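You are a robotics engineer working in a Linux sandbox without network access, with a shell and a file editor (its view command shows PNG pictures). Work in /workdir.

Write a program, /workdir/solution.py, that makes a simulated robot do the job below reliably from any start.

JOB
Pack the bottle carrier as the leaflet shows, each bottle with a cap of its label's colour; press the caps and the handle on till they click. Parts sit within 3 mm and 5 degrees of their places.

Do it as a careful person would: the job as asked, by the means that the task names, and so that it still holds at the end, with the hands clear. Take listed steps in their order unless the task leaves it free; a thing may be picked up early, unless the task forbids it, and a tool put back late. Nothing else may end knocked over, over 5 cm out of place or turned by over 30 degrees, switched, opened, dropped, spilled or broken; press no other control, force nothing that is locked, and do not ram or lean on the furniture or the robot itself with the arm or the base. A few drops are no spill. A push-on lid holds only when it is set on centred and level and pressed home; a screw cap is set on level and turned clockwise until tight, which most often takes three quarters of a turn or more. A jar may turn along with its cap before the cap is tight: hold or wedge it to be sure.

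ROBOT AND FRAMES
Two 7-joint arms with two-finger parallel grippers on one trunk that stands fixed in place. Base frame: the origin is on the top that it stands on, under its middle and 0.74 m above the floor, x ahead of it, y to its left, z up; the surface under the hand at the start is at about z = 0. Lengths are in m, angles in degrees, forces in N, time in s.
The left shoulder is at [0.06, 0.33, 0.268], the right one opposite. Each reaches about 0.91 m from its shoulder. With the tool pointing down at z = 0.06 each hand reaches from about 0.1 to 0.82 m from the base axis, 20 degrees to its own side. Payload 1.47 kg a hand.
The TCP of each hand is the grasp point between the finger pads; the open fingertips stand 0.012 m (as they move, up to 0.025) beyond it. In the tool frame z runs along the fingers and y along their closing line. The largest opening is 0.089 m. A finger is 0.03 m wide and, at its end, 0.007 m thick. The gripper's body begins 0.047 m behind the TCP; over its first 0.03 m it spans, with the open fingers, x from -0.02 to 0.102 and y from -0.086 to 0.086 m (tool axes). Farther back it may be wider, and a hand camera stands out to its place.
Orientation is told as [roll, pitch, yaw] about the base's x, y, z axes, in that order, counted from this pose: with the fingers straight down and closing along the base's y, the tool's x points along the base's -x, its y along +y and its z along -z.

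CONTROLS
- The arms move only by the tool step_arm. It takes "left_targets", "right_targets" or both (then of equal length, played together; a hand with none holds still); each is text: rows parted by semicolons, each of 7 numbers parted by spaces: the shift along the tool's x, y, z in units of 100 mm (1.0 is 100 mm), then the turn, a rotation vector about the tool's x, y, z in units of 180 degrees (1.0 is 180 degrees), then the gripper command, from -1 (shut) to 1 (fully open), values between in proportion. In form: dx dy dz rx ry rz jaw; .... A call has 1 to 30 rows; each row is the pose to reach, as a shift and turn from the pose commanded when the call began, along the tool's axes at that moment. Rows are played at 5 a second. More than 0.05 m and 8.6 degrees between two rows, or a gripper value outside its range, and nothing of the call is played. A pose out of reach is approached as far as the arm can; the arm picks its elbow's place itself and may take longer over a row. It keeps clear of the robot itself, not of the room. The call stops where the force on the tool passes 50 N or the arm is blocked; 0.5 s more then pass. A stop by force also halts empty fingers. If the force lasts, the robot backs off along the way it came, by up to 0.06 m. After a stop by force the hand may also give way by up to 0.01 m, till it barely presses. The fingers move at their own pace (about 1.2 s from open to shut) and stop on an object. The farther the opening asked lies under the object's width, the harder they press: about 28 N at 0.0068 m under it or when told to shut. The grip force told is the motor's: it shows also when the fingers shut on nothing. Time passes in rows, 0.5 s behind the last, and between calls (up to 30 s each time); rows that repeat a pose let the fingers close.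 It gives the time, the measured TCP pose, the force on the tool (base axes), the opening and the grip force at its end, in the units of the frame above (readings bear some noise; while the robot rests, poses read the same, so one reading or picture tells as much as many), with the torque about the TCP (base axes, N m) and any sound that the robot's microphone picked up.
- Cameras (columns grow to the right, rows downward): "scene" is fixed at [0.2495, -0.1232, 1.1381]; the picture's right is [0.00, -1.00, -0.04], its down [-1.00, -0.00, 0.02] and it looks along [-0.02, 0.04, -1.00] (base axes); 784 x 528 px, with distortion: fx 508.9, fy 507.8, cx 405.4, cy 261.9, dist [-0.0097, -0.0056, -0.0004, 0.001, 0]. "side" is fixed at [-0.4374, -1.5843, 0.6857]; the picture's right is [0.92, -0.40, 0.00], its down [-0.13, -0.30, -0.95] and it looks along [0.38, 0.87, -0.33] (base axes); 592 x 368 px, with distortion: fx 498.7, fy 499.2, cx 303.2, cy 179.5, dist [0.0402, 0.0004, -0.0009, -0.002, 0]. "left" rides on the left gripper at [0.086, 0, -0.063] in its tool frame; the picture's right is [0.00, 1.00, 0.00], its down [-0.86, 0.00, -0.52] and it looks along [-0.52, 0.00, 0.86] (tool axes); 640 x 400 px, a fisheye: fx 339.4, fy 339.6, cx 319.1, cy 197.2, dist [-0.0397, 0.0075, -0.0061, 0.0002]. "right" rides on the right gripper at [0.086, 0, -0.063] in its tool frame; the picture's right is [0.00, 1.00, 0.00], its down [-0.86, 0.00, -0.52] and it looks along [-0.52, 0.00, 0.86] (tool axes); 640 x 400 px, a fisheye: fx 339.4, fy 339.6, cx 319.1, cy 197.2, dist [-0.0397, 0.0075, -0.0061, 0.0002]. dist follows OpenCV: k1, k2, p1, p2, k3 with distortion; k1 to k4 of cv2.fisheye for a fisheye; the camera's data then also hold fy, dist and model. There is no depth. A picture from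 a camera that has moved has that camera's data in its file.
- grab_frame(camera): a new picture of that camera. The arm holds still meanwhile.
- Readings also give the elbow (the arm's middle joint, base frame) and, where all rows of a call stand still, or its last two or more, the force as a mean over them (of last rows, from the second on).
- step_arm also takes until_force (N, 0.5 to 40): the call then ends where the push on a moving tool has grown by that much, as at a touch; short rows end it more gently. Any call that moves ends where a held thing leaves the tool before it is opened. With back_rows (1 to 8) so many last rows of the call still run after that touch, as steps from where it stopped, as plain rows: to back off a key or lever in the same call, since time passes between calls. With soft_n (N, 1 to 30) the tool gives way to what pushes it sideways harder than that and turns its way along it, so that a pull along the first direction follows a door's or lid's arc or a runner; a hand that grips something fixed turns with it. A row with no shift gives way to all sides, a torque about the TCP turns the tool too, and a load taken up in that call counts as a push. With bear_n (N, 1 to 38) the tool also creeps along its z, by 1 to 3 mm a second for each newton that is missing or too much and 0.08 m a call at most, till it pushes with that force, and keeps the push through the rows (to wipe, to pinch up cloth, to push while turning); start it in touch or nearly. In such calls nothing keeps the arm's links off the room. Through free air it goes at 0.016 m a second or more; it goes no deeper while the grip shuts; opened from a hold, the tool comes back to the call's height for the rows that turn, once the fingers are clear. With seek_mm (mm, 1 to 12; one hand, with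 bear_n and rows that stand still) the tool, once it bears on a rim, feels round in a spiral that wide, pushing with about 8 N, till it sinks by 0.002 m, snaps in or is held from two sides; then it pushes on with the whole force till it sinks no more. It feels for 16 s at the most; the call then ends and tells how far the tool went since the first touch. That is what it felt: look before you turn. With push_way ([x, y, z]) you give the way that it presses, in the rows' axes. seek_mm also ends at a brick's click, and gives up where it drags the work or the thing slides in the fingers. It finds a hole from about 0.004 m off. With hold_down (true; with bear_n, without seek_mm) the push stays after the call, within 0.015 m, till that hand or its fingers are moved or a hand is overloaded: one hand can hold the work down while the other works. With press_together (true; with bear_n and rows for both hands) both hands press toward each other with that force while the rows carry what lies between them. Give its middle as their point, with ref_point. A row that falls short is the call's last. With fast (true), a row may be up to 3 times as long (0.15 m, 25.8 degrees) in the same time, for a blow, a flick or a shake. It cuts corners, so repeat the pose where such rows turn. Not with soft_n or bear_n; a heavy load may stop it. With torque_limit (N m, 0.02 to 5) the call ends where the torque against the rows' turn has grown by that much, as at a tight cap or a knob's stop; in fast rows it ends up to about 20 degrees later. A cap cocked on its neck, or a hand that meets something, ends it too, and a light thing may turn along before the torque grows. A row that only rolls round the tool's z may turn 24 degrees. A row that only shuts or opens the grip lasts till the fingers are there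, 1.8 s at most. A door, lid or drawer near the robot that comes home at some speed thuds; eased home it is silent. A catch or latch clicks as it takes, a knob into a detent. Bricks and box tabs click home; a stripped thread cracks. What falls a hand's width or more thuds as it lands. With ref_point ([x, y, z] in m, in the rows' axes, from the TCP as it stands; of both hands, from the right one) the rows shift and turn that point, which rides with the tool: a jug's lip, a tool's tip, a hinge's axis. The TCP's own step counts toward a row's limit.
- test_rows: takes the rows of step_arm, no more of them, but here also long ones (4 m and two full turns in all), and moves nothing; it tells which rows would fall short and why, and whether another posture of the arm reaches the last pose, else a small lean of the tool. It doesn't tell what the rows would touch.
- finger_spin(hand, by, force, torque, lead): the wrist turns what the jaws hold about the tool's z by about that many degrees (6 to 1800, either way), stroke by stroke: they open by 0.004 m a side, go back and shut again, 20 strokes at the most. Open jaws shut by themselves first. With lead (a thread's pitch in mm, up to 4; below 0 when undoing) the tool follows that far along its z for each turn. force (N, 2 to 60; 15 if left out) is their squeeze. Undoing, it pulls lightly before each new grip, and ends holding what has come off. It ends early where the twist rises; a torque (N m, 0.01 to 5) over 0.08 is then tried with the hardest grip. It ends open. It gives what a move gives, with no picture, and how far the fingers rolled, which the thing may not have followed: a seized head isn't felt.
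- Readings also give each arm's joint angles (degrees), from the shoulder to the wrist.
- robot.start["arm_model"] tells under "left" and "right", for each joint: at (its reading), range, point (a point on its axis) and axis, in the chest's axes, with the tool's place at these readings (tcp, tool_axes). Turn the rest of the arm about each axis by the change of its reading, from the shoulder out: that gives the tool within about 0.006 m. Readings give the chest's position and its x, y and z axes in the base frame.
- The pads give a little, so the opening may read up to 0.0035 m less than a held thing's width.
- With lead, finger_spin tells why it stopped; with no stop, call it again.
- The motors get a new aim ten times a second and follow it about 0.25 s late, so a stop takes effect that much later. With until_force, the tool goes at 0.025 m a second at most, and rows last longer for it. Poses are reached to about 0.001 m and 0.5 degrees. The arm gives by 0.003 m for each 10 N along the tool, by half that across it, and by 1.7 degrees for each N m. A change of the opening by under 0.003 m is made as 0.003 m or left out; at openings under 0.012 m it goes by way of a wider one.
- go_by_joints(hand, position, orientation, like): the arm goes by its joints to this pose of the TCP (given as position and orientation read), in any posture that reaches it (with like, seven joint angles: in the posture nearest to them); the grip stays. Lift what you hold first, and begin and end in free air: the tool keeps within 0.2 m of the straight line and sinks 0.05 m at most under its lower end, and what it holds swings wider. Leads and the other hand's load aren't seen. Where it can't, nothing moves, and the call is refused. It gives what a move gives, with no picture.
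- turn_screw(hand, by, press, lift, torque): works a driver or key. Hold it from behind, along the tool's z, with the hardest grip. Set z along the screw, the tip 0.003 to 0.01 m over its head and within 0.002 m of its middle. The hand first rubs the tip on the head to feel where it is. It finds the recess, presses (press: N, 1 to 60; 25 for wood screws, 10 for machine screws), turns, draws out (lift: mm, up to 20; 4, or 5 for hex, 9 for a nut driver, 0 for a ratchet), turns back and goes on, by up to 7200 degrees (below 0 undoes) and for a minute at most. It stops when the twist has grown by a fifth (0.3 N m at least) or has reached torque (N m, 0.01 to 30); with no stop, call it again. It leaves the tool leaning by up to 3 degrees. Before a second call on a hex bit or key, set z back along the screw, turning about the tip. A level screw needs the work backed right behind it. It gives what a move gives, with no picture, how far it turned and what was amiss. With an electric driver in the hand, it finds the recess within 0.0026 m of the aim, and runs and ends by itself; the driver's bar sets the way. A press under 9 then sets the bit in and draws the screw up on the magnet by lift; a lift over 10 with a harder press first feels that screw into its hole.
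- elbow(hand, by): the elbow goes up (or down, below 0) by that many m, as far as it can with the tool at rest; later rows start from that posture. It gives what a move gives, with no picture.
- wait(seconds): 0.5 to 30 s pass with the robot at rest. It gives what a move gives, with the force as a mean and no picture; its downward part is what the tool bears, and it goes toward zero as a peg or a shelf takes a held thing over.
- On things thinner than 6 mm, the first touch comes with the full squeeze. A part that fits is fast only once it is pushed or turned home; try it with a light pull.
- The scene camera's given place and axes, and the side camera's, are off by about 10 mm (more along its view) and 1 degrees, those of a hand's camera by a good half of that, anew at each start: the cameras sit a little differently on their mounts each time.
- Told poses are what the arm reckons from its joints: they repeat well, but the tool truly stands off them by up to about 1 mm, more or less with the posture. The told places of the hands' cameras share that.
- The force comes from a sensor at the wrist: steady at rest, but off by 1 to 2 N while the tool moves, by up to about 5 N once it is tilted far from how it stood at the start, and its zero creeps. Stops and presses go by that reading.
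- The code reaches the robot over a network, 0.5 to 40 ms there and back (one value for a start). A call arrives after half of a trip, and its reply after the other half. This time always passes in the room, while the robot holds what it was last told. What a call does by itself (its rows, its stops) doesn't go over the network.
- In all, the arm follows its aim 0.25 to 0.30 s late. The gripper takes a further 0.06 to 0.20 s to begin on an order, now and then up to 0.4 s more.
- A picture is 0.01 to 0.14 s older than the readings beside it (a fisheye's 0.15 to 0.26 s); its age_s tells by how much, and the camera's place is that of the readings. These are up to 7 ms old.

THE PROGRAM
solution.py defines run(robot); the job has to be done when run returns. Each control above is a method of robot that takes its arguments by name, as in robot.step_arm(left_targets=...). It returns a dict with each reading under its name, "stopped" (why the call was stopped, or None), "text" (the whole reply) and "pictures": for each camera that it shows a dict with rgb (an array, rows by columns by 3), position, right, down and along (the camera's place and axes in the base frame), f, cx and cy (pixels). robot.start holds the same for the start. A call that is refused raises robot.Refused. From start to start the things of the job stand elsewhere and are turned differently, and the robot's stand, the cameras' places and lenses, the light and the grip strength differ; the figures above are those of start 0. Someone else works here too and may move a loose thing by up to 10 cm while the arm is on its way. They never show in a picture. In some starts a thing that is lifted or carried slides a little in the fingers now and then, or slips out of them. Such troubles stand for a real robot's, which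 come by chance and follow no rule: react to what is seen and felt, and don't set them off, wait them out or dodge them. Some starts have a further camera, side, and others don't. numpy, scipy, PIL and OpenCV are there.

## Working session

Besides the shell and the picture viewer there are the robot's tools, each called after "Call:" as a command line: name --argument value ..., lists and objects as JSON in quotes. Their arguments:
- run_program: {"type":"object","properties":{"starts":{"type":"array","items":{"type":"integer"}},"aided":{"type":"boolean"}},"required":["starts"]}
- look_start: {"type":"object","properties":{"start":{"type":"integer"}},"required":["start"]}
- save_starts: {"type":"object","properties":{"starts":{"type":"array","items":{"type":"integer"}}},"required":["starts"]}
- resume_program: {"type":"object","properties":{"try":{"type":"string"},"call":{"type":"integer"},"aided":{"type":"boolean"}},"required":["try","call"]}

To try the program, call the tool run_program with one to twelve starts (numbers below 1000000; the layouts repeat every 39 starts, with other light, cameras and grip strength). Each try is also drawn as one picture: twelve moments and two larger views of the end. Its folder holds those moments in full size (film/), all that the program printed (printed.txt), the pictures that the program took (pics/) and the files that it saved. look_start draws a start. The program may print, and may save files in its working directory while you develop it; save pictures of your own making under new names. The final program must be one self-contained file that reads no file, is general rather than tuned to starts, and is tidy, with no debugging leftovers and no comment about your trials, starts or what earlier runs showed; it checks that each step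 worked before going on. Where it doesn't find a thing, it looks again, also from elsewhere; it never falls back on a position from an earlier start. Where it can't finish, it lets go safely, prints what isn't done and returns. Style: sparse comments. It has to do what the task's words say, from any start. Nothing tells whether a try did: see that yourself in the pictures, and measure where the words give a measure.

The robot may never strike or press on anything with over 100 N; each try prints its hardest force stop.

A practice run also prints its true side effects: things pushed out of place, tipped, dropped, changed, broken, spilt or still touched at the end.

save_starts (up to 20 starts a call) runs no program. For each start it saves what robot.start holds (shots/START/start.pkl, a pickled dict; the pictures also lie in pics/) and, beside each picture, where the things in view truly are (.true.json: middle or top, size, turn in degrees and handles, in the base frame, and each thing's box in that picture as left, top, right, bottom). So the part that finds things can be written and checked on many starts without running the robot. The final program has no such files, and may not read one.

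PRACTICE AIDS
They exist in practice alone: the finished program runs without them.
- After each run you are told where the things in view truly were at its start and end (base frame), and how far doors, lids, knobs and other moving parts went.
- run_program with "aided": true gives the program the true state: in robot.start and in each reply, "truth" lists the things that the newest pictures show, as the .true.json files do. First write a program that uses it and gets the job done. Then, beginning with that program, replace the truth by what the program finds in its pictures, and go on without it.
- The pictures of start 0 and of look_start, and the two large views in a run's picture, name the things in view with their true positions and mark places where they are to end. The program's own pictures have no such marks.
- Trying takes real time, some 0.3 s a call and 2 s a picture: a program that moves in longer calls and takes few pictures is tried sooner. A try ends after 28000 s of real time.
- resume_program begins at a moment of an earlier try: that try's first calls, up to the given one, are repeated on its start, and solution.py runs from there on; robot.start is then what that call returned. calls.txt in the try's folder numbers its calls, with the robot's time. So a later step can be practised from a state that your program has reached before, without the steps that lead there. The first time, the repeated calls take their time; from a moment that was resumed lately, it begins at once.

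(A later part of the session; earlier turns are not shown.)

```bash
cd /workdir && wc -l src/*.py && cat src/a_geom.py src/b_vision.py src/c_shapes.py
```

```text
  227 src/a_geom.py
  125 src/b_vision.py
  160 src/c_shapes.py
  145 src/d_fit.py
  161 src/e_find.py
  176 src/f_reach.py
  184 src/g_arm.py
  152 src/h_world.py
  161 src/i_survey.py
  160 src/j_hands.py
  325 src/k_job.py
  110 src/z_dev.py
 2086 total
"""Packs the bottle carrier: dividers, bottles, caps and handle, in the leaflet's order."""
import collections
import copy
import functools
import heapq
import itertools

import cv2
import numpy as np
from scipy.spatial.transform import Rotation

HANDS = ("left", "right")
DOWN = np.diag([-1.0, 1.0, -1.0])
EX, EY, EZ = np.eye(3)


# ---------------------------------------------------------------- poses

def unit(v):
    return v / (np.linalg.norm(v, axis=-1, keepdims=True) + 1e-12)


def circle(n):
    a = np.linspace(0, 2 * np.pi, n, endpoint=False)
    return np.stack([np.cos(a), np.sin(a), 0 * a], 1)


def pose(p=(0, 0, 0), R=None):
    T = np.eye(4)
    T[:3, 3] = p
    if R is not None:
        T[:3, :3] = R
    return T


def shift(x=0.0, y=0.0, z=0.0):
    return pose((x, y, z))


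def turn(axis, degrees):
    return pose(R=Rotation.from_rotvec(np.radians(degrees) * np.asarray(axis)).as_matrix())


def planar(x, y, yaw=0.0, z=0.0):
    return shift(x, y, z) @ turn(EZ, yaw)


def inv(T):
    return pose(-T[:3, :3].T @ T[:3, 3], T[:3, :3].T)


def apply(T, P):
    return np.asarray(P, float) @ T[:3, :3].T + T[:3, 3]


def to_vec(T):
    return np.r_[T[:3, 3], Rotation.from_matrix(T[:3, :3]).as_rotvec()]


def from_vec(v):
    return pose(v[:3], Rotation.from_rotvec(v[3:]).as_matrix())


def twist(F):
    """Maps a small motion of the frame F to the same motion in the frame that F is told in."""
    R = F[:3, :3]
    return np.block([[R, np.cross(F[:3, 3], R.T).T], [np.zeros((3, 3)), R]])


def yaw_of(T):
    return np.degrees(np.arctan2(T[1, 0], T[0, 0]))


def apart(A, B):
    """Distance in m and angle in degrees between two poses."""
    v = to_vec(inv(A) @ B)
    return np.linalg.norm(v[:3]), np.degrees(np.linalg.norm(v[3:]))


def blend(A, B, s):
    return A @ from_vec(s * to_vec(inv(A) @ B))


def read_pose(reply, hand):
    R = Rotation.from_euler("xyz", reply[hand + "_orientation"], degrees=True).as_matrix()
    return pose(reply[hand + "_position"], R @ DOWN)


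# ---------------------------------------------------------------- solids

class Box:
    def __init__(self, x, y, z, skin, bevel=0.0):
        lo, hi = np.sort([x, y, z], axis=1).T
        self.mid, self.half = (lo + hi) / 2, (hi - lo) / 2
        self.skin, self.bevel = skin, bevel

    def depth(self, eye, rays):
        """How far along each ray it is hit."""
        k = 1 / np.where(np.abs(rays) < 1e-9, 1e-9, rays)
        mid, half = (self.mid - eye) * k, np.abs(self.half * k)
        near, far = (mid - half).max(-1), (mid + half).min(-1)
        return np.where((near < far) & (near > 0), near, np.inf)

    def distance(self, P):
        d = np.abs(P - self.mid) - self.half
        return np.linalg.norm(np.maximum(d, 0), axis=-1) + np.minimum(d.max(-1), 0)

    def surface(self, step):
        """Points of the surface, with outward normals as long as the area they stand for."""
        out = []
        for a, s in itertools.product(range(3), (-1, 1)):
            n = np.maximum(np.ceil(2 * self.half / step), 1).astype(int)
            ticks = [(np.arange(k) + 0.5) * 2 / k - 1 for k in n]
            ticks[a] = [s]
            P = np.array(list(itertools.product(*ticks))) * self.half + self.mid
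            area = 4 * self.half.prod() / self.half[a] / len(P)
            out.append(np.stack([P, 0 * P + s * area * np.eye(3)[a]]))
        return np.concatenate(out, 1)

    def cloud(self, step):
        """Points of the surface, edges included."""
        ticks = [np.linspace(-1, 1, 2 + int(2 * h / step)) for h in self.half]
        P = np.stack(np.meshgrid(*ticks), -1).reshape(-1, 3)
        return P[np.abs(P).max(1) > 0.999] * self.half + self.mid

    def outline(self, eye, step):
        """Points of the silhouette, with its tangents and outward normals."""
        out, core, rel = [], self.half - self.bevel, eye - self.mid
        for a, b, c in ((0, 1, 2), (1, 2, 0), (2, 0, 1)):
            for sb, sc in itertools.product((-1, 1), repeat=2):
                if (sb * rel[b] > core[b]) == (sc * rel[c] > core[c]):
                    continue
                n = max(1, int(2 * core[a] / step))
                P = np.zeros((n, 3))
                P[:, a] = (np.arange(n) + 0.5 - n / 2) * 2 * core[a] / n
                P[:, b], P[:, c] = sb * core[b], sc * core[c]
                T = np.tile(np.eye(3)[a], (n, 1))
                N = unit(np.cross(T, P - rel))
                N *= np.sign(sb * N[:, b] + sc * N[:, c])[:, None]
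                out.append(np.stack([self.mid + P + self.bevel * N, T, N]))
        return np.concatenate(out, 1) if out else np.zeros((3, 0, 3))


class Rod:
    """An upright cylinder."""

    def __init__(self, r, z, skin, bevel=0.0, x=0.0):
        self.mid = np.array([x, 0, (z[0] + z[1]) / 2])
        self.half = np.array([r, r, abs(z[1] - z[0]) / 2])
        self.skin, self.bevel = skin, bevel

    def depth(self, eye, rays):
        e = eye - self.mid
        a = (rays[..., :2] ** 2).sum(-1) + 1e-12
        b = rays[..., :2] @ e[:2] / a
        disc = b * b - (e[:2] @ e[:2] - self.half[0] ** 2) / a
        root = np.sqrt(np.maximum(disc, 0))
        k = 1 / np.where(np.abs(rays[..., 2]) < 1e-9, 1e-9, rays[..., 2])
        near = np.maximum(-b - root, -e[2] * k - np.abs(self.half[2] * k))
        far = np.minimum(-b + root, -e[2] * k + np.abs(self.half[2] * k))
        return np.where((disc > 0) & (near < far) & (near > 0), near, np.inf)

    def distance(self, P):
        Q = P - self.mid
        side = np.hypot(Q[..., 0], Q[..., 1]) - self.half[0]
        end = np.abs(Q[..., 2]) - self.half[2]
        return np.hypot(np.maximum(side, 0), np.maximum(end, 0)) + np.minimum(np.maximum(side, end), 0)

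    def surface(self, step):
        r, h = self.half[0], self.half[2]
        U, n = circle(max(8, int(2 * np.pi * r / step))), int(np.ceil(2 * h / step))
        out = [(r * U + EZ * h * (2 * i + 1 - n) / n, U * 4 * np.pi * r * h / n / len(U)) for i in range(n)]
        out += [(k * r * U + s * h * EZ, 0 * U + s * EZ * np.pi * r * r / 2 / len(U))
                for s in (-1, 1) for k in (0.5, 0.87)]
        P, N = np.concatenate(out, 1)
        return np.stack([P + self.mid, N])

    def cloud(self, step):
        rim = self.half[0] * circle(max(8, int(2 * np.pi * self.half[0] / step)))
        heights = np.linspace(-1, 1, 2 + int(2 * self.half[2] / step)) * self.half[2]
        return np.concatenate([rim + z * EZ for z in heights] + [rim / 2 + heights[-1] * EZ]) + self.mid

    def outline(self, eye, step):
        r, h, rel = self.half[0] - self.bevel, self.half[2] - self.bevel, eye - self.mid
        out_way = circle(max(12, int(2 * np.pi * r / step)))
        rows = []
        for s in (-1, 1):
            U = out_way[(out_way @ rel > r) != (s * rel[2] > h)]
            rows.append((r * U + s * h * EZ, np.cross(EZ, U), U + s * EZ))
        away = np.hypot(rel[0], rel[1])
        if away > r:
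            n = max(1, int(2 * h / step))
            for s in (-1, 1):
                b = np.arctan2(rel[1], rel[0]) + s * np.arccos(r / away)
                U = np.tile([np.cos(b), np.sin(b), 0], (n, 1))
                rows.append((r * U + np.outer((np.arange(n) + 0.5 - n / 2) * 2 * h / n, EZ), U * 0 + EZ, U))
        P, T, U = (np.concatenate(v) for v in zip(*rows))
        N = unit(np.cross(T, P - rel))
        N *= np.sign((N * U).sum(1))[:, None]
        return np.stack([self.mid + P + self.bevel * N, T, N])


class Ring(Rod):
    """The border of a round mark on a level face; or of a band round a rod, at its top (1) or foot (-1)."""

    def __init__(self, r, z, skin, border=0):
        super().__init__(r, (z, z + 1e-5), skin)
        self.border = border

    def outline(self, eye, step):
        U = circle(max(16, int(2 * np.pi * self.half[0] / step)))
        U = U[U @ unit((eye - self.mid) * (1, 1, 0)) > 0.5] if self.border else U
        P, T = self.mid + self.half[0] * U, np.cross(EZ, U)
        N = unit(np.cross(T, P - eye))
        return np.stack([P, T, N * np.sign((N * (self.border * EZ if self.border else U)).sum(1))[:, None]])


class Hole(Ring):
    """The border of a round hole in a level face."""

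    def __init__(self, r, x, z, skin):
        super().__init__(r, z, skin)
        self.mid[0] = x

    def outline(self, eye, step):
        P, T, N = super().outline(eye, step)
        return np.stack([P, T, -N])


# ---------------------------------------------------------------- cameras

LENS = shift(0.0859, 0.0, -0.0638) @ turn(EY, -31.165) @ turn(EZ, 90)


class Guess:
    """A pose that is being estimated, with what is known about it beforehand."""

    def __init__(self, T, spread):
        self.T = T.copy()
        self.expect(spread)

    def expect(self, spread, frame=np.eye(4)):
        """Spread in m and degrees, along the axes of a frame that is told in the pose's own; zero fixes an axis."""
        root = twist(inv(frame)) / np.maximum(np.r_[spread[:3], np.radians(spread[3:])], 1e-7)[:, None]
        self.prior, self.info = self.T.copy(), root.T @ root


def ramp(v, lo, hi):
    return np.clip((v - lo) / (hi - lo), 0, 1)


def balance(rgb):
    """The picture in units of the colour of the green table top."""
    v = cv2.blur(rgb, (5, 5))[::4, ::4].reshape(-1, 3) + 1
    tone = np.log(v[:, ::2] / v[:, 1:2])
    greenish = (tone < (-0.02, 0)).all(1) & (tone > (-0.4, -0.5)).all(1) & (v[:, 1] > 40)
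    top = greenish if greenish.sum() > 50 else np.ones(len(v), bool)
    for width in (0.1, 0.06):
        off = np.linalg.norm(tone - np.median(tone[top], 0), axis=1)
        top = top & (off <= max(width, np.percentile(off[top], 20)))
    r, b = np.exp(np.median(tone[top], 0))
    return rgb / (np.array([r, 1, b]) * np.percentile(v[top, 1], 65)).astype(np.float32)


def classify(image):
    """How much each pixel looks like each material."""
    v = cv2.GaussianBlur(image, (0, 0), 0.8) + 0.05
    r, b, light = np.log(v[..., 0] / v[..., 1]), np.log(v[..., 2] / v[..., 1]), v.max(-1)
    lit = ramp(light, 0.12, 0.25)
    red = ramp(r + 1.5 * b, 0.45, 0.7) * ramp(r, 0.42, 0.6) * lit
    grey = ramp(np.hypot(r - 0.15, b - 0.17), 0.22, 0.12) * ramp(r + b, 0.1, 0.2)
    return {
        "table": ramp(np.hypot(r, b), 0.16, 0.08) * ramp(r + b, 0.2, 0.1) * ramp(light, 0.25, 0.45),
        "red": red,
        "blue": ramp(b - r, 0.2, 0.4) * ramp(b, 0.22, 0.38) * lit,
        "green": ramp(r + b, -0.11, -0.25) * ramp(r, 0.32, 0.22) * lit,
        "wood": ramp(r - b, 0.25, 0.45) * ramp(r, 0.2, 0.3) * (1 - red) * lit,
        "paper": grey * ramp(light, 0.8, 1.2),
        "ink": ramp(r - b, 0.1, 0.2) * ramp(r, 0.18, 0.26) + ramp(np.hypot(r, b), 0.3, 0.45) * (r < 0.18),
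        "black": ramp(light, 0.85, 0.6),
    }


class Shot:
    """One picture. Its camera stands at base @ error @ lens @ mount."""

    def __init__(self, pic, mount, hand=None, tool=None, gap=0.0):
        self.image = balance(np.asarray(pic["rgb"], np.float32)[..., :3])
        self.looks = classify(self.image)
        self.size = np.array(self.image.shape[1::-1])
        self.f = np.array([pic["f"], pic.get("fy", pic["f"])])
        self.c = np.array([pic["cx"], pic["cy"]])
        self.k = np.r_[np.asarray(pic.get("dist", []), float), np.zeros(5)][:5]
        self.fisheye = pic.get("model") == "fisheye"
        self.hand, self.gap, self.mount = hand, gap, mount
        self.lens = LENS if hand else np.eye(4)
        u, _, v = np.linalg.svd(np.stack([pic["right"], pic["down"], pic["along"]], 1))
        self.base = tool if hand else pose(pic["position"], u @ v)
        self.error = Guess(np.eye(4), (0.0005,) * 3 + (0.1,) * 3)

    @property
    def tool(self):
        return self.base @ self.error.T

    @property
    def camera(self):
        return self.tool @ self.lens @ self.mount.T

    def pixel(self, X):
        """Pixels of points given in the camera's frame."""
        k = self.k
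        if self.fisheye:
            r = np.hypot(X[..., 0], X[..., 1]) + 1e-12
            t = np.minimum(np.arctan2(r, X[..., 2]), 1.45)
            q = t * t
            m = X[..., :2] * (t * (1 + q * (k[0] + q * (k[1] + q * (k[2] + q * k[3])))) / r)[..., None]
        else:
            m = X[..., :2] / np.maximum(X[..., 2:], 1e-3)
            q = np.minimum((m * m).sum(-1, keepdims=True), 2.0)
            m = m * (1 + q * (k[0] + q * (k[1] + q * k[4])) + 2 * (m @ k[[3, 2]])[..., None]) + q * k[[3, 2]]
        return m * self.f + self.c

    def project(self, P):
        return self.pixel(apply(inv(self.camera), P))

    def rays(self, uv):
        """Directions of pixels in the base frame."""
        m = (np.asarray(uv, float) - self.c) / self.f
        d = np.linalg.norm(m, axis=-1, keepdims=True) + 1e-12
        t, k = d.copy(), self.k
        for _ in range(6):
            q = t * t
            t = d / (1 + q * (k[0] + q * (k[1] + (q * (k[2] + q * k[3]) if self.fisheye else 0))))
        t = t if self.fisheye else np.arctan(t)
        return np.concatenate([m / d * np.sin(t), np.cos(t)], -1) @ self.camera[:3, :3].T

    def on_plane(self, uv, z):
        d, eye = self.rays(uv), self.camera[:3, 3]
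        return eye + d * (z - eye[2]) / np.minimum(d[..., 2:], -1e-3)

    def inside(self, uv, margin=0):
        ok = ((uv > margin) & (uv < self.size - 1 - margin)).all(-1)
        return ok & (np.linalg.norm((uv - self.c) / self.f, axis=-1) < 1.0) if self.fisheye else ok


def sample(image, uv):
    """Bilinear samples at uv of any shape."""
    flat = uv.reshape(-1, 2).astype(np.float32)
    n = len(flat)
    flat = np.r_[flat, np.zeros((-n % 1024 + 1024 * (n == 0), 2), np.float32)].reshape(-1, 1024, 2)
    out = cv2.remap(image, flat, None, cv2.INTER_LINEAR, borderMode=cv2.BORDER_REPLICATE)
    return out.reshape((-1,) + image.shape[2:])[:n].reshape(uv.shape[:-1] + image.shape[2:])


# ---------------------------------------------------------------- the parts, each standing on z = 0

RIM, FLOOR, POST, PEG, PEG_X = 0.072, 0.008, 0.166, 0.178, 0.086
CELL_X, CELL_Y = 0.049, 0.0245
HALF = {"long": 0.0735, "short": 0.049}
HEIGHT = {"long": 0.06, "short": 0.06, "bottle": 0.125, "cap": 0.027, "handle": 0.016}
RACK = (("short", -0.04), ("short", 0.0), ("long", 0.04))
COLOURS = ("green", "red", "blue")


def both(v):
    return -v, v


def carrier_shape():
    parts = [Box(both(0.079), both(0.0545), (0, RIM), "wood", 0.0005)]
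    for s in (-1, 1):
        parts += [Box((s * 0.079, s * 0.093), both(0.013), (0, POST), "wood", 0.0015),
                  Rod(0.004, (POST, PEG), "wood", 0.0008, s * PEG_X)]
    return parts


def divider_shape(kind, y=0.0, z=0.0):
    half, across = HALF[kind], (y - 0.0025, y + 0.0025)
    low, high = (z, z + 0.03), (z + 0.03, z + 0.06)
    if kind == "long":
        spans = [(both(half), low), ((-half, -0.0275), high), (both(0.0215), high), ((0.0275, half), high)]
    else:
        spans = [(both(half), high), ((-half, -0.003), low), ((0.003, half), low)]
    return [Box(x, across, up, "wood", 0.0004) for x, up in spans]


def rack_shape(slots=()):
    parts = [Box(both(0.018), both(0.057), (0, FLOOR), "wood")]
    parts += [Box(both(0.018), (y - 0.011, y + 0.011), (FLOOR, 0.022), "wood") for _, y in RACK]
    return parts + [part for kind, y in slots for part in divider_shape(kind, y, FLOOR)]


def bottle_shape(colour):
    return [Rod(0.021, (0, 0.048), None, 0.001), Rod(0.021, (0.048, 0.074), colour, 0.001),
            Rod(0.019, (0.074, 0.081), colour, 0.002), Rod(0.015, (0.081, 0.092), None, 0.003),
            Ring(0.021, 0.021, colour, 1), Ring(0.021, 0.0485, colour, -1), Ring(0.017, 0.083, colour, 1),
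            Rod(0.0095, (0.092, 0.125), None, 0.001), Ring(0.007, 0.125, "wood")]


def leaflet_shape():
    """The sheet in its own plane: x to the reader's right, y up the page."""
    parts = [Box(both(0.21), (0, 0.3), (-0.003, 0), "paper")]
    for x, y, wide, high in [(0.107, 0.048, 0.047, 0.034), (-0.102, 0.045, 0.02, 0.025)] + [
            (x, y, 0.016, 0.011) for x in (-0.152, -0.051, 0.05, 0.15) for y in (0.127, 0.215)]:
        parts.append(Box((x - wide, x + wide), (y - high, y + high), (-0.001, 0.0002), "ink"))
    return parts


def tip(gap):
    """How far the fingertips stand beyond the grasp point."""
    return np.sqrt(0.055 ** 2 - (gap / 2 - 0.009) ** 2) - 0.0324


def finger_shape(gap):
    parts, end = [], tip(gap)
    for s in (-1, 1):
        for x, y, z, skin in ((0.0146, (0, 0.002), (-0.04, 0.0003), "black"),
                              (0.015, (0.002, 0.007), (-0.043, 0), "black"),
                              (0.0083, (0.006, 0.0132), (-0.043, -0.0102), "black"),
                              (0.02, (0, 0.018), (-0.07, -0.029), None),
                              (0.012, (0, 0.05), (-0.07, -0.038), None)):
            parts.append(Box(both(x), s * (gap / 2 + np.array(y)), end + np.array(z), skin))
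    return parts


@functools.lru_cache
def shape(kind, colour=None):
    if kind in HALF:
        return divider_shape(kind)
    return {"carrier": carrier_shape, "rack": lambda: rack_shape(RACK), "leaflet": leaflet_shape,
            "bottle": lambda: bottle_shape(colour),
            "cap": lambda: [Rod(0.012, (0, 0.027), colour, 0.0008)],
            "handle": lambda: [Box(both(0.1), both(0.012), (0, 0.016), "wood", 0.0003),
                               *(Hole(0.0042, x, 0.016, "wood") for x in both(PEG_X))]}[kind]()


LEAN, TIP = turn(EX, 60), turn(EY, 90)
Rest = collections.namedtuple("Rest", "T width low low_next")


@functools.lru_cache
def rests_of(kind):
    """The ways to rest on the table: standing, then each tipped a quarter turn about y from the one before.

    With each go its width along y, and how low the fingertips may be before and after it is tipped back."""
    rests = [Rest(LEAN if kind == "leaflet" else np.eye(4), 0, 0, 0)]
    if kind == "cap":
        rests += [Rest(shift(-0.0135, 0, 0.012) @ TIP, 0.024, 0.002, 0.002),
                  Rest(shift(z=0.027) @ TIP @ TIP, 0.024, 0.002, 0.002)]
    if kind == "bottle":
        rests += [Rest(shift(-0.065, 0, 0.021) @ TIP, 0.019, 0.007, 0.099)]
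    if kind in HALF:
        rests += [Rest(shift(-0.03, 0, HALF[kind]) @ TIP, 0.005, 2 * HALF[kind] - 0.035, 0.03),
                  Rest(shift(0, -0.03, 0.0025) @ TIP @ turn(EZ, 90) @ TIP, 0.06, 0.0008, 2 * HALF[kind] - 0.04)]
    return rests


class Thing:
    """A part and its place: in the base frame, or in the tool frame of the hand that holds it."""

    def __init__(self, kind, colour=None, T=np.eye(4), parts=None, hand=None):
        self.kind, self.colour, self.hand = kind, colour, hand
        self.parts = parts or shape(kind, colour)
        self.place = Guess(T, (0,) * 6)
        self.packed = []

    def samples(self):
        """Points and normals of the outer surface, by skin."""
        found = {}
        for part in self.parts:
            P, N = part.surface(max(0.009, np.sort(part.half)[1] / 3.5))
            bare = np.all([p.distance(P + 1e-4 * unit(N)) > 0 for p in self.parts], 0)
            if part.skin and not getattr(part, "border", 0) and not isinstance(part, Hole):
                found.setdefault(part.skin, []).append(np.stack([P, N])[:, bare])
        return {skin: np.concatenate(v, 1).astype(np.float32) for skin, v in found.items()}

    def cloud(self):
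        P = np.concatenate([p.cloud(0.015 if p.half.max() > 0.12 else 0.006) for p in self.parts])
        return P[(np.abs(P[:, :2]) > (0.07, 0.046)).any(1)] if self.kind == "carrier" else P

    def at(self, T):
        """The same thing in another place."""
        other = copy.copy(self)
        other.place = Guess(T, (0,) * 6)
        return other

    def __str__(self):
        return f"{self.colour} {self.kind}" if self.colour else self.kind + " divider" * (self.kind in HALF)

    @property
    def T(self):
        return self.place.T

    @property
    def tipped(self):
        """By how many quarter turns it is off standing."""
        return int(np.argmax([rest.T[2, :3] @ self.T[2, :3] for rest in rests_of(self.kind)]))

    @property
    def contents(self):
        return [t.at(self.T @ t.T) for t in self.packed]

    def seen_from(self, shot):
        """Its pose in the frame of the picture's camera."""
        return inv(shot.lens @ shot.mount.T if self.hand else shot.camera) @ self.T

    def depth(self, shot, rays):
        back = inv(self.seen_from(shot))
        rays = rays @ back[:3, :3].T
        return np.min([p.depth(back[:3, 3], rays) for p in self.parts], 0)
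```

```bash
cd /workdir && cat src/d_fit.py src/e_find.py
```

```text
# ---------------------------------------------------------------- fitting outlines to pictures

CHANNEL = {"wood": (1, -1, 0), "red": (0.5, -0.5, 0), "blue": (0, -0.8, 0.8), "green": (-1.2, 2.4, -1.2),
           "paper": (0.5, -0.5, 0.5), "black": (-0.3, -0.3, -0.3)}
SLOPE = np.array([[1, 2, 3, 2, 0, -2, -3, -2, -1]], np.float32) / 16


def in_the_way(shot, others, X):
    """Which points of the camera's frame are hidden behind the hand or other things."""
    far = np.linalg.norm(X, axis=-1)
    rays, hidden = X / far[..., None], np.zeros(far.shape, bool)
    for other in others:
        hidden |= other.depth(shot, rays) < far - 0.002
    return hidden


def outline_of(shot, thing, others):
    """The visible outline in the camera's frame: points, tangents, normals and their skins."""
    C = thing.seen_from(shot)
    eye = inv(C)[:3, 3]
    step = 3.0 * max(min(p.distance(eye) for p in thing.parts), 0.03) / shot.f[0]
    found, skins, marks = [], [], []
    for part in thing.parts:
        if part.skin not in CHANNEL:
            continue
        P, T, N = part.outline(eye, step)
        keep, mark = np.ones(len(P), bool), isinstance(part, Ring)
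        beside = unit(P - eye + N * np.linalg.norm(P - eye, axis=1, keepdims=True) * 2.5 / shot.f[0])
        for other in thing.parts:
            keep &= other.depth(eye, beside) > (np.linalg.norm(P - eye, axis=1) - 0.002 if mark else 9)
        found.append(np.stack([apply(C, P), T @ C[:3, :3].T, N @ C[:3, :3].T])[:, keep])
        skins += [part.skin] * keep.sum()
        marks += [mark] * keep.sum()
    X, T, N = np.concatenate(found, 1)
    keep = shot.inside(shot.pixel(X), 5) & (X[:, 2] > 0.01)
    others = [o for o in others if o is not thing] + thing.contents
    for side in (-2.5, 2.5):
        beside = X + N * side * X[:, 2:] / shot.f[0]
        keep[keep] = ~in_the_way(shot, others, beside[keep])
    alike = [o for o in others if o.parts[0].skin and o.parts[0].skin == thing.parts[0].skin]
    rim = keep & ~np.array(marks, bool)
    keep[rim] = ~in_the_way(shot, alike, 99 * beside[rim])
    return X[keep], T[keep], N[keep], np.array(skins, str)[keep]


def edges_of(shot, thing, others, reach):
    """For each outline point: its place, its normal in the picture, and the edge found along that."""
    X, T, N, skins = outline_of(shot, thing, others)
    uv = shot.pixel(X)
    along = unit(shot.pixel(X + 1e-4 * T) - uv)
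    out = along[:, ::-1] * (1, -1)
    out *= np.sign(((shot.pixel(X + 1e-4 * N) - uv) * out).sum(1))[:, None]
    k = np.arange(-reach - 3, reach + 3.1, 0.5)
    line = uv[:, None] + k[:, None] * out[:, None]
    colour = sum(sample(shot.image, line + a * along[:, None]) for a in (-1, 0, 1)) / 3
    drop = np.zeros(line.shape[:2], np.float32)
    for skin in set(skins):
        rows = skins == skin
        slope = cv2.filter2D(colour[rows] @ np.float32(CHANNEL[skin]), -1, SLOPE)
        like = sample(shot.looks[skin], line[rows])
        drop[rows] = slope * (0.3 + 0.7 * np.roll(like, 4, 1)) * (1 - 0.7 * np.roll(like, -5, 1))
    i, j = np.arange(len(X)), (drop[:, 6:-6] * (1 - 0.4 * (k[6:-6] / reach) ** 2)).argmax(1) + 6
    a, b, c = drop[i, j - 1], drop[i, j], drop[i, j + 1]
    offset = k[j] + 0.25 * np.clip((a - c) / np.minimum(a - 2 * b + c, -1e-6), -2, 2)
    light = np.where(skins == "black", 1, np.clip(colour[i, j - 4].max(-1), 0.25, 1))
    return X, out, uv + offset[:, None] * out, ramp(b / light, 0.025, 0.09)


def fit(views, free, reaches=(8, 4, 2.5)):
    """Adjusts the free guesses till outlines lie on edges. A view is (shot, thing, what may hide it).

    Returns for each view the share of the outline that lies on an edge, and the outline's length in points."""
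    at = {id(g): slice(6 * i, 6 * i + 6) for i, g in enumerate(free)}
    for reach in reaches:
        found = []
        for shot, thing, others in views:
            X, out, edge, trust = edges_of(shot, thing, others, reach)
            found.append((apply(inv(thing.seen_from(shot)), X), out, edge, trust))
        for scale in np.array([0.6, 0.4, 0.25, 0.2]) * reach:
            H, slope, shares = np.zeros((6 * len(free),) * 2), np.zeros(6 * len(free)), []
            for g in free:
                H[at[id(g)], at[id(g)]] = g.info
                slope[at[id(g)]] = g.info @ to_vec(inv(g.prior) @ g.T)
            for (shot, thing, _), (P, out, edge, trust) in zip(views, found):
                C = thing.seen_from(shot)
                X = apply(C, P)
                uv = shot.pixel(X)
                miss = ((uv - edge) * out).sum(1)
                pull = np.stack([((shot.pixel(X + 1e-5 * e) - uv) * out).sum(1) for e in np.eye(3)], 1) / 1e-5
                pull = np.c_[pull, np.cross(X, pull)]
                links = [(thing.place, twist(C)), (shot.mount, -np.eye(6))]
                if not thing.hand:
                    links.append((shot.error, -twist(inv(shot.lens @ shot.mount.T))))
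                J = np.zeros((len(X), len(slope)))
                for g, link in links:
                    if id(g) in at:
                        J[:, at[id(g)]] = pull @ link
                weight = trust / (1 + (miss / scale) ** 2) ** 2 / max(1.0, scale) ** 2
                H += J.T @ (J * weight[:, None])
                slope += J.T @ (miss * weight)
                near = np.abs(miss) < np.maximum(1.2, 0.0004 * shot.f[0] / np.linalg.norm(X, axis=1))
                shares.append(((trust * near).sum() / max(len(X), 1), len(X)))
            move = np.linalg.solve(H, -slope)
            for g in free:
                g.T = g.T @ from_vec(move[at[id(g)]])
    spread = np.linalg.inv(H)
    for g in free:
        g.cover = spread[at[id(g)], at[id(g)]]
    return shares


def end_line(shot, divider, x):
    """Points of the camera's frame, that far beyond the corner of a divider's near end that stands out in the picture."""
    C, half = divider.seen_from(shot), HALF[divider.kind]
    return apply(C, np.outer(half + x, EX) + EZ * HEIGHT[divider.kind] * (inv(C)[0, 3] < half))


def sight_end(shot, divider, others):
    """The camera and the divider's near end, in the frame that the divider is told in; None unless it shows clearly."""
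    X = end_line(shot, divider, np.arange(-0.025, 0.03, 0.0001))
    uv = shot.pixel(X + np.outer((-0.001, 0, 0.001), divider.seen_from(shot)[:3, 1])[:, None])
    colour = sample(shot.image, uv).mean(0) + 0.05
    tone = np.log(colour[:, 0] / colour[:, 1])
    level = np.convolve(tone, np.ones(20) / 20, "valid")
    inner, outer = level[:-40], level[40:]
    k = (np.minimum(inner, 0.4) - 2 * np.abs(outer)).argmax()
    if inner[k] < 0.2 or abs(outer[k]) > 0.12 or in_the_way(shot, others, 9 * X[k + 10:k + 50]).any():
        return None
    end = X[k + (tone[k:k + 60] > (inner[k] + outer[k]) / 2).sum()]
    return apply(divider.T @ inv(divider.seen_from(shot)), [0 * EZ, end])


def by_end(divider, sighting):
    """The divider's pose, moved lengthwise so that its near end lies on the line of sight."""
    if sighting is None:
        return divider.T
    (eye, end), half = apply(inv(divider.T), sighting), HALF[divider.kind]
    z = HEIGHT[divider.kind] * (eye[0] < half)
    return divider.T @ shift(eye[0] + (end - eye)[0] * (z - eye[2]) / (end - eye)[2] - half)


def fingers_in(shot):
    return Thing("fingers", parts=finger_shape(shot.gap), hand=shot.hand)


# ---------------------------------------------------------------- finding things

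SEARCH = {  # kind: grid in m, turn that brings it back to itself, step of turn, height of its colour
    "leaflet": (0.025, 360, 10, 0.0), "carrier": (0.014, 180, 12, 0.04), "rack": (0.01, 360, 12, 0.04),
    "handle": (0.008, 180, 6, 0.012), "bottle": (0.005, 0, 0, 0.068), "cap": (0.005, 0, 0, 0.017),
    "long": (0.008, 180, 10, 0.03), "short": (0.008, 180, 10, 0.03)}
AGAINST = {"wood": {"table": 1}, "green": {"table": 0.4}, "red": {"table": 1}, "blue": {"table": 1},
           "paper": {"table": 1, "wood": 1}, "ink": {"table": 1, "paper": 0.5}, "black": {"table": 1}}


def evidence_of(shot, skin):
    return shot.looks[skin] - sum(k * shot.looks[other] for other, k in AGAINST[skin].items())


def agreement(shot, thing, poses):
    """For each pose, how well the picture has the thing's colours there: from -1 to 1."""
    C, scores = (inv(shot.camera) @ poses).astype(np.float32), []
    for skin, (P, N) in thing.samples.items():
        evidence, parts = evidence_of(shot, skin), []
        for chunk in np.array_split(C, 1 + len(C) * len(P) // 300000):
            back = chunk[:, :3, :3].transpose(0, 2, 1)
            X = P @ back + chunk[:, None, :3, 3]
            weight = np.maximum(-((N @ back) * unit(X)).sum(-1), 0)
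            uv = shot.pixel(X)
            value = sample(evidence, uv) * (shot.inside(uv) & (X[..., 2] > 0))
            parts.append((weight * value).sum(1) / (weight.sum(1) + 1e-12))
        scores.append(np.concatenate(parts))
    return np.mean(scores, 0)


def sight_of(shot, thing, others):
    """The share of a thing that should be in plain view; of that, how much shows bare table and how much its colours."""
    C, rows, match = thing.seen_from(shot), [], []
    for skin, (P, N) in thing.samples.items():
        X = apply(C, P)
        area, uv = np.maximum(-(N @ C[:3, :3].T * unit(X)).sum(1), 0), shot.pixel(X)
        seen = shot.inside(uv) & (X[:, 2] > 0) & (area > 0)
        seen[seen] = ~in_the_way(shot, [o for o in others if o is not thing], X[seen])
        bare = seen.copy()
        bare[seen] = ~in_the_way(shot, thing.contents, X[seen])
        rows.append((area.sum(), area[seen].sum(), area[bare].sum(), area[bare] @ sample(shot.looks["table"], uv[bare])))
        if bare.any():
            match.append(area[bare] @ sample(evidence_of(shot, skin), uv[bare]) / area[bare].sum())
    whole, seen, bare, table = np.sum(rows, 0) + 1e-12
    return seen / whole, table / bare, np.mean(match) if match else 0.0


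def on_table(spots, rest):
    """Poses for rows of x, y and yaw."""
    T = np.tile(np.eye(4), (len(spots), 1, 1))
    c, s = np.cos(np.radians(spots[:, 2])), np.sin(np.radians(spots[:, 2]))
    T[:, 0, 0], T[:, 0, 1], T[:, 1, 0], T[:, 1, 1], T[:, :2, 3] = c, -s, s, c, spots[:, :2]
    return T @ rest


def best_spots(shot, thing, seeds, rest, count):
    """The poses near the seeds that suit the picture best, each with its agreement."""
    grid, period, step, _ = SEARCH[thing.kind]
    if abs(rest[2, 2]) < 0.1:
        period, step = 360, 15
    cells = np.unique(np.round(seeds[:, :2] / grid), axis=0) * grid
    if not len(cells):
        return []
    yaws = np.arange(0, period, step) if period else np.zeros(1)
    spots = np.c_[np.repeat(cells, len(yaws), 0), np.tile(yaws, len(cells))]
    score, picked = agreement(shot, thing, on_table(spots, rest)), []
    while len(picked) < count and score.max() > 0.15:
        picked.append(spots[score.argmax()])
        turned = np.abs((spots[:, 2] - picked[-1][2] + period / 2) % max(period, 1) - period / 2)
        score[(np.linalg.norm(spots[:, :2] - picked[-1][:2], axis=1) < 4 * grid) & (turned <= 3 * step)] = -1
    if not picked:
        return []
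    spots, around = np.array(picked), np.array(list(itertools.product((0, -1, 1), repeat=3)))
    for size in (0.6, 0.4, 0.3, 0.15):
        trial = spots[:, None] + around * (grid, grid, step) * size
        score = agreement(shot, thing, on_table(trial.reshape(-1, 3), rest)).reshape(len(spots), -1)
        spots = trial[np.arange(len(spots)), score.argmax(1)]
    return sorted(zip(score.max(1), on_table(spots, rest)), key=lambda found: -found[0])


def table_in(shot):
    """A test for whether spots lie on the part of the table that the picture shows."""
    top = cv2.morphologyEx((shot.looks["table"] > 0.7).astype(np.uint8), cv2.MORPH_OPEN, np.ones((7, 7)))
    v, u = np.nonzero(top[::4, ::4])
    P = shot.on_plane(4.0 * np.c_[u, v], 0.0)[:, :2]
    P = P[np.hypot(*P.T) < 1.3]
    if len(P) < 20:
        return lambda Q: np.zeros(len(Q), bool)
    hull = cv2.convexHull(np.float32(P))[:, 0]
    out = unit(np.roll(hull, -1, 0) - hull)[:, ::-1] * (1, -1)
    return lambda Q: (Q[:, :2] @ out.T < (hull * out).sum(1)).all(1) & (np.hypot(Q[:, 0], Q[:, 1]) < 1.1)


def resting(thing, side=0.01, degrees=5.0, up=0.0, lean=0.0):
    """Lets a fit move a thing over the table, and no more than is given off it."""
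    thing.place.expect((side, side, up, lean, lean, degrees), pose(R=thing.T[:3, :3].T))
    return thing.place


def open_end_up(shot, cap):
    """A cap's inside is much darker than the table round it; its closed end is not."""
    middle = apply(cap.T, (0, 0, HEIGHT["cap"] / 2)) * (1, 1, 0)
    top, table = (np.median(sample(shot.image, shot.project(middle + P)).max(1))
                  for P in (0.004 * circle(8) + HEIGHT["cap"] * EZ, 0.03 * circle(16)))
    return top < table * {"green": 0.6, "red": 1.0, "blue": 0.9}[cap.colour]


def settle(shot, thing, others):
    """Fits a thing that rests on the table; gives its merit, how well the picture bears it out, from 0 to 1."""
    size = shot.f[0] * SEARCH[thing.kind][0] / np.linalg.norm(thing.seen_from(shot)[:3, 3])
    reaches = (int(np.clip(size, 5, 14)), 4, 2)
    share, length = fit([(shot, thing, others)], [resting(thing)], reaches)[0]
    seen, _, match = sight_of(shot, thing, others)
    plain = share > 0.3 and length > 12 and seen > (0.3 if length > 90 and not thing.colour else 0.6)
    thing.merit = share * match * plain
    if thing.kind == "cap" and thing.tipped != 1 and open_end_up(shot, thing) != (thing.tipped == 2):
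        thing.merit /= 2
    return thing.merit


def overlaps(thing, others):
    P = apply(thing.T, np.r_[thing.cloud[::3], [part.mid for part in thing.parts]])
    return any(clearance(o.parts, o.T, P) < -0.004 for o in others if not o.hand)


def clearance(parts, T, cloud):
    """How far these solids, at the pose T, stay from the points."""
    P = apply(inv(T), cloud)
    lo, hi = np.min([p.mid - p.half for p in parts], 0), np.max([p.mid + p.half for p in parts], 0)
    P = P[((P > lo - 0.03) & (P < hi + 0.03)).all(1)]
    return min(p.distance(P).min() for p in parts) if len(P) else 0.03


def seeds_for(shot, model, height, others, where):
    """Spots on the table where the model's colour shows and no known thing accounts for it."""
    v, u = np.nonzero(shot.looks["table" if model.kind == "leaflet" else model.colour or "wood"][::2, ::2] > 0.6)
    uv = 2.0 * np.c_[u, v]
    seeds = shot.on_plane(uv[shot.inside(uv)], height)
    seeds = seeds[np.unique(np.round(seeds[:, :2] / SEARCH[model.kind][0] * 2), axis=0, return_index=True)[1]]
    seeds = seeds[where(seeds)]
    seeds = seeds[~in_the_way(shot, others, 9 * apply(inv(shot.camera), seeds))]
    return (seeds[:, None] + 0.014 * np.r_[circle(6), [0 * EZ]]).reshape(-1, 3) if model.kind == "bottle" else seeds


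def find(shot, model, others, where, most=1, fallen=False, least=0.27):
    """Things like the model in a picture. where tells which spots of the table count; others are known things."""
    tried, found = [], []
    for k, rest in enumerate(rests_of(model.kind)[:None if fallen else 1]):
        height = apply(rest.T, model.cloud)[:, 2].mean() if k else SEARCH[model.kind][3]
        for score, T in best_spots(shot, model, seeds_for(shot, model, height, others, where), rest.T, 3 + 2 * most):
            thing = model.at(T)
            if score > 0.25 and not overlaps(thing, others):
                beside = [t for t in tried if t.merit > 0.4 and not overlaps(thing, [t])]
                if settle(shot, thing, others + beside) > least:
                    tried.append(thing)
    for thing in sorted(tried, key=lambda t: -t.merit):
        if len(found) < most and not overlaps(thing, found):
            found.append(thing)
    return found
```

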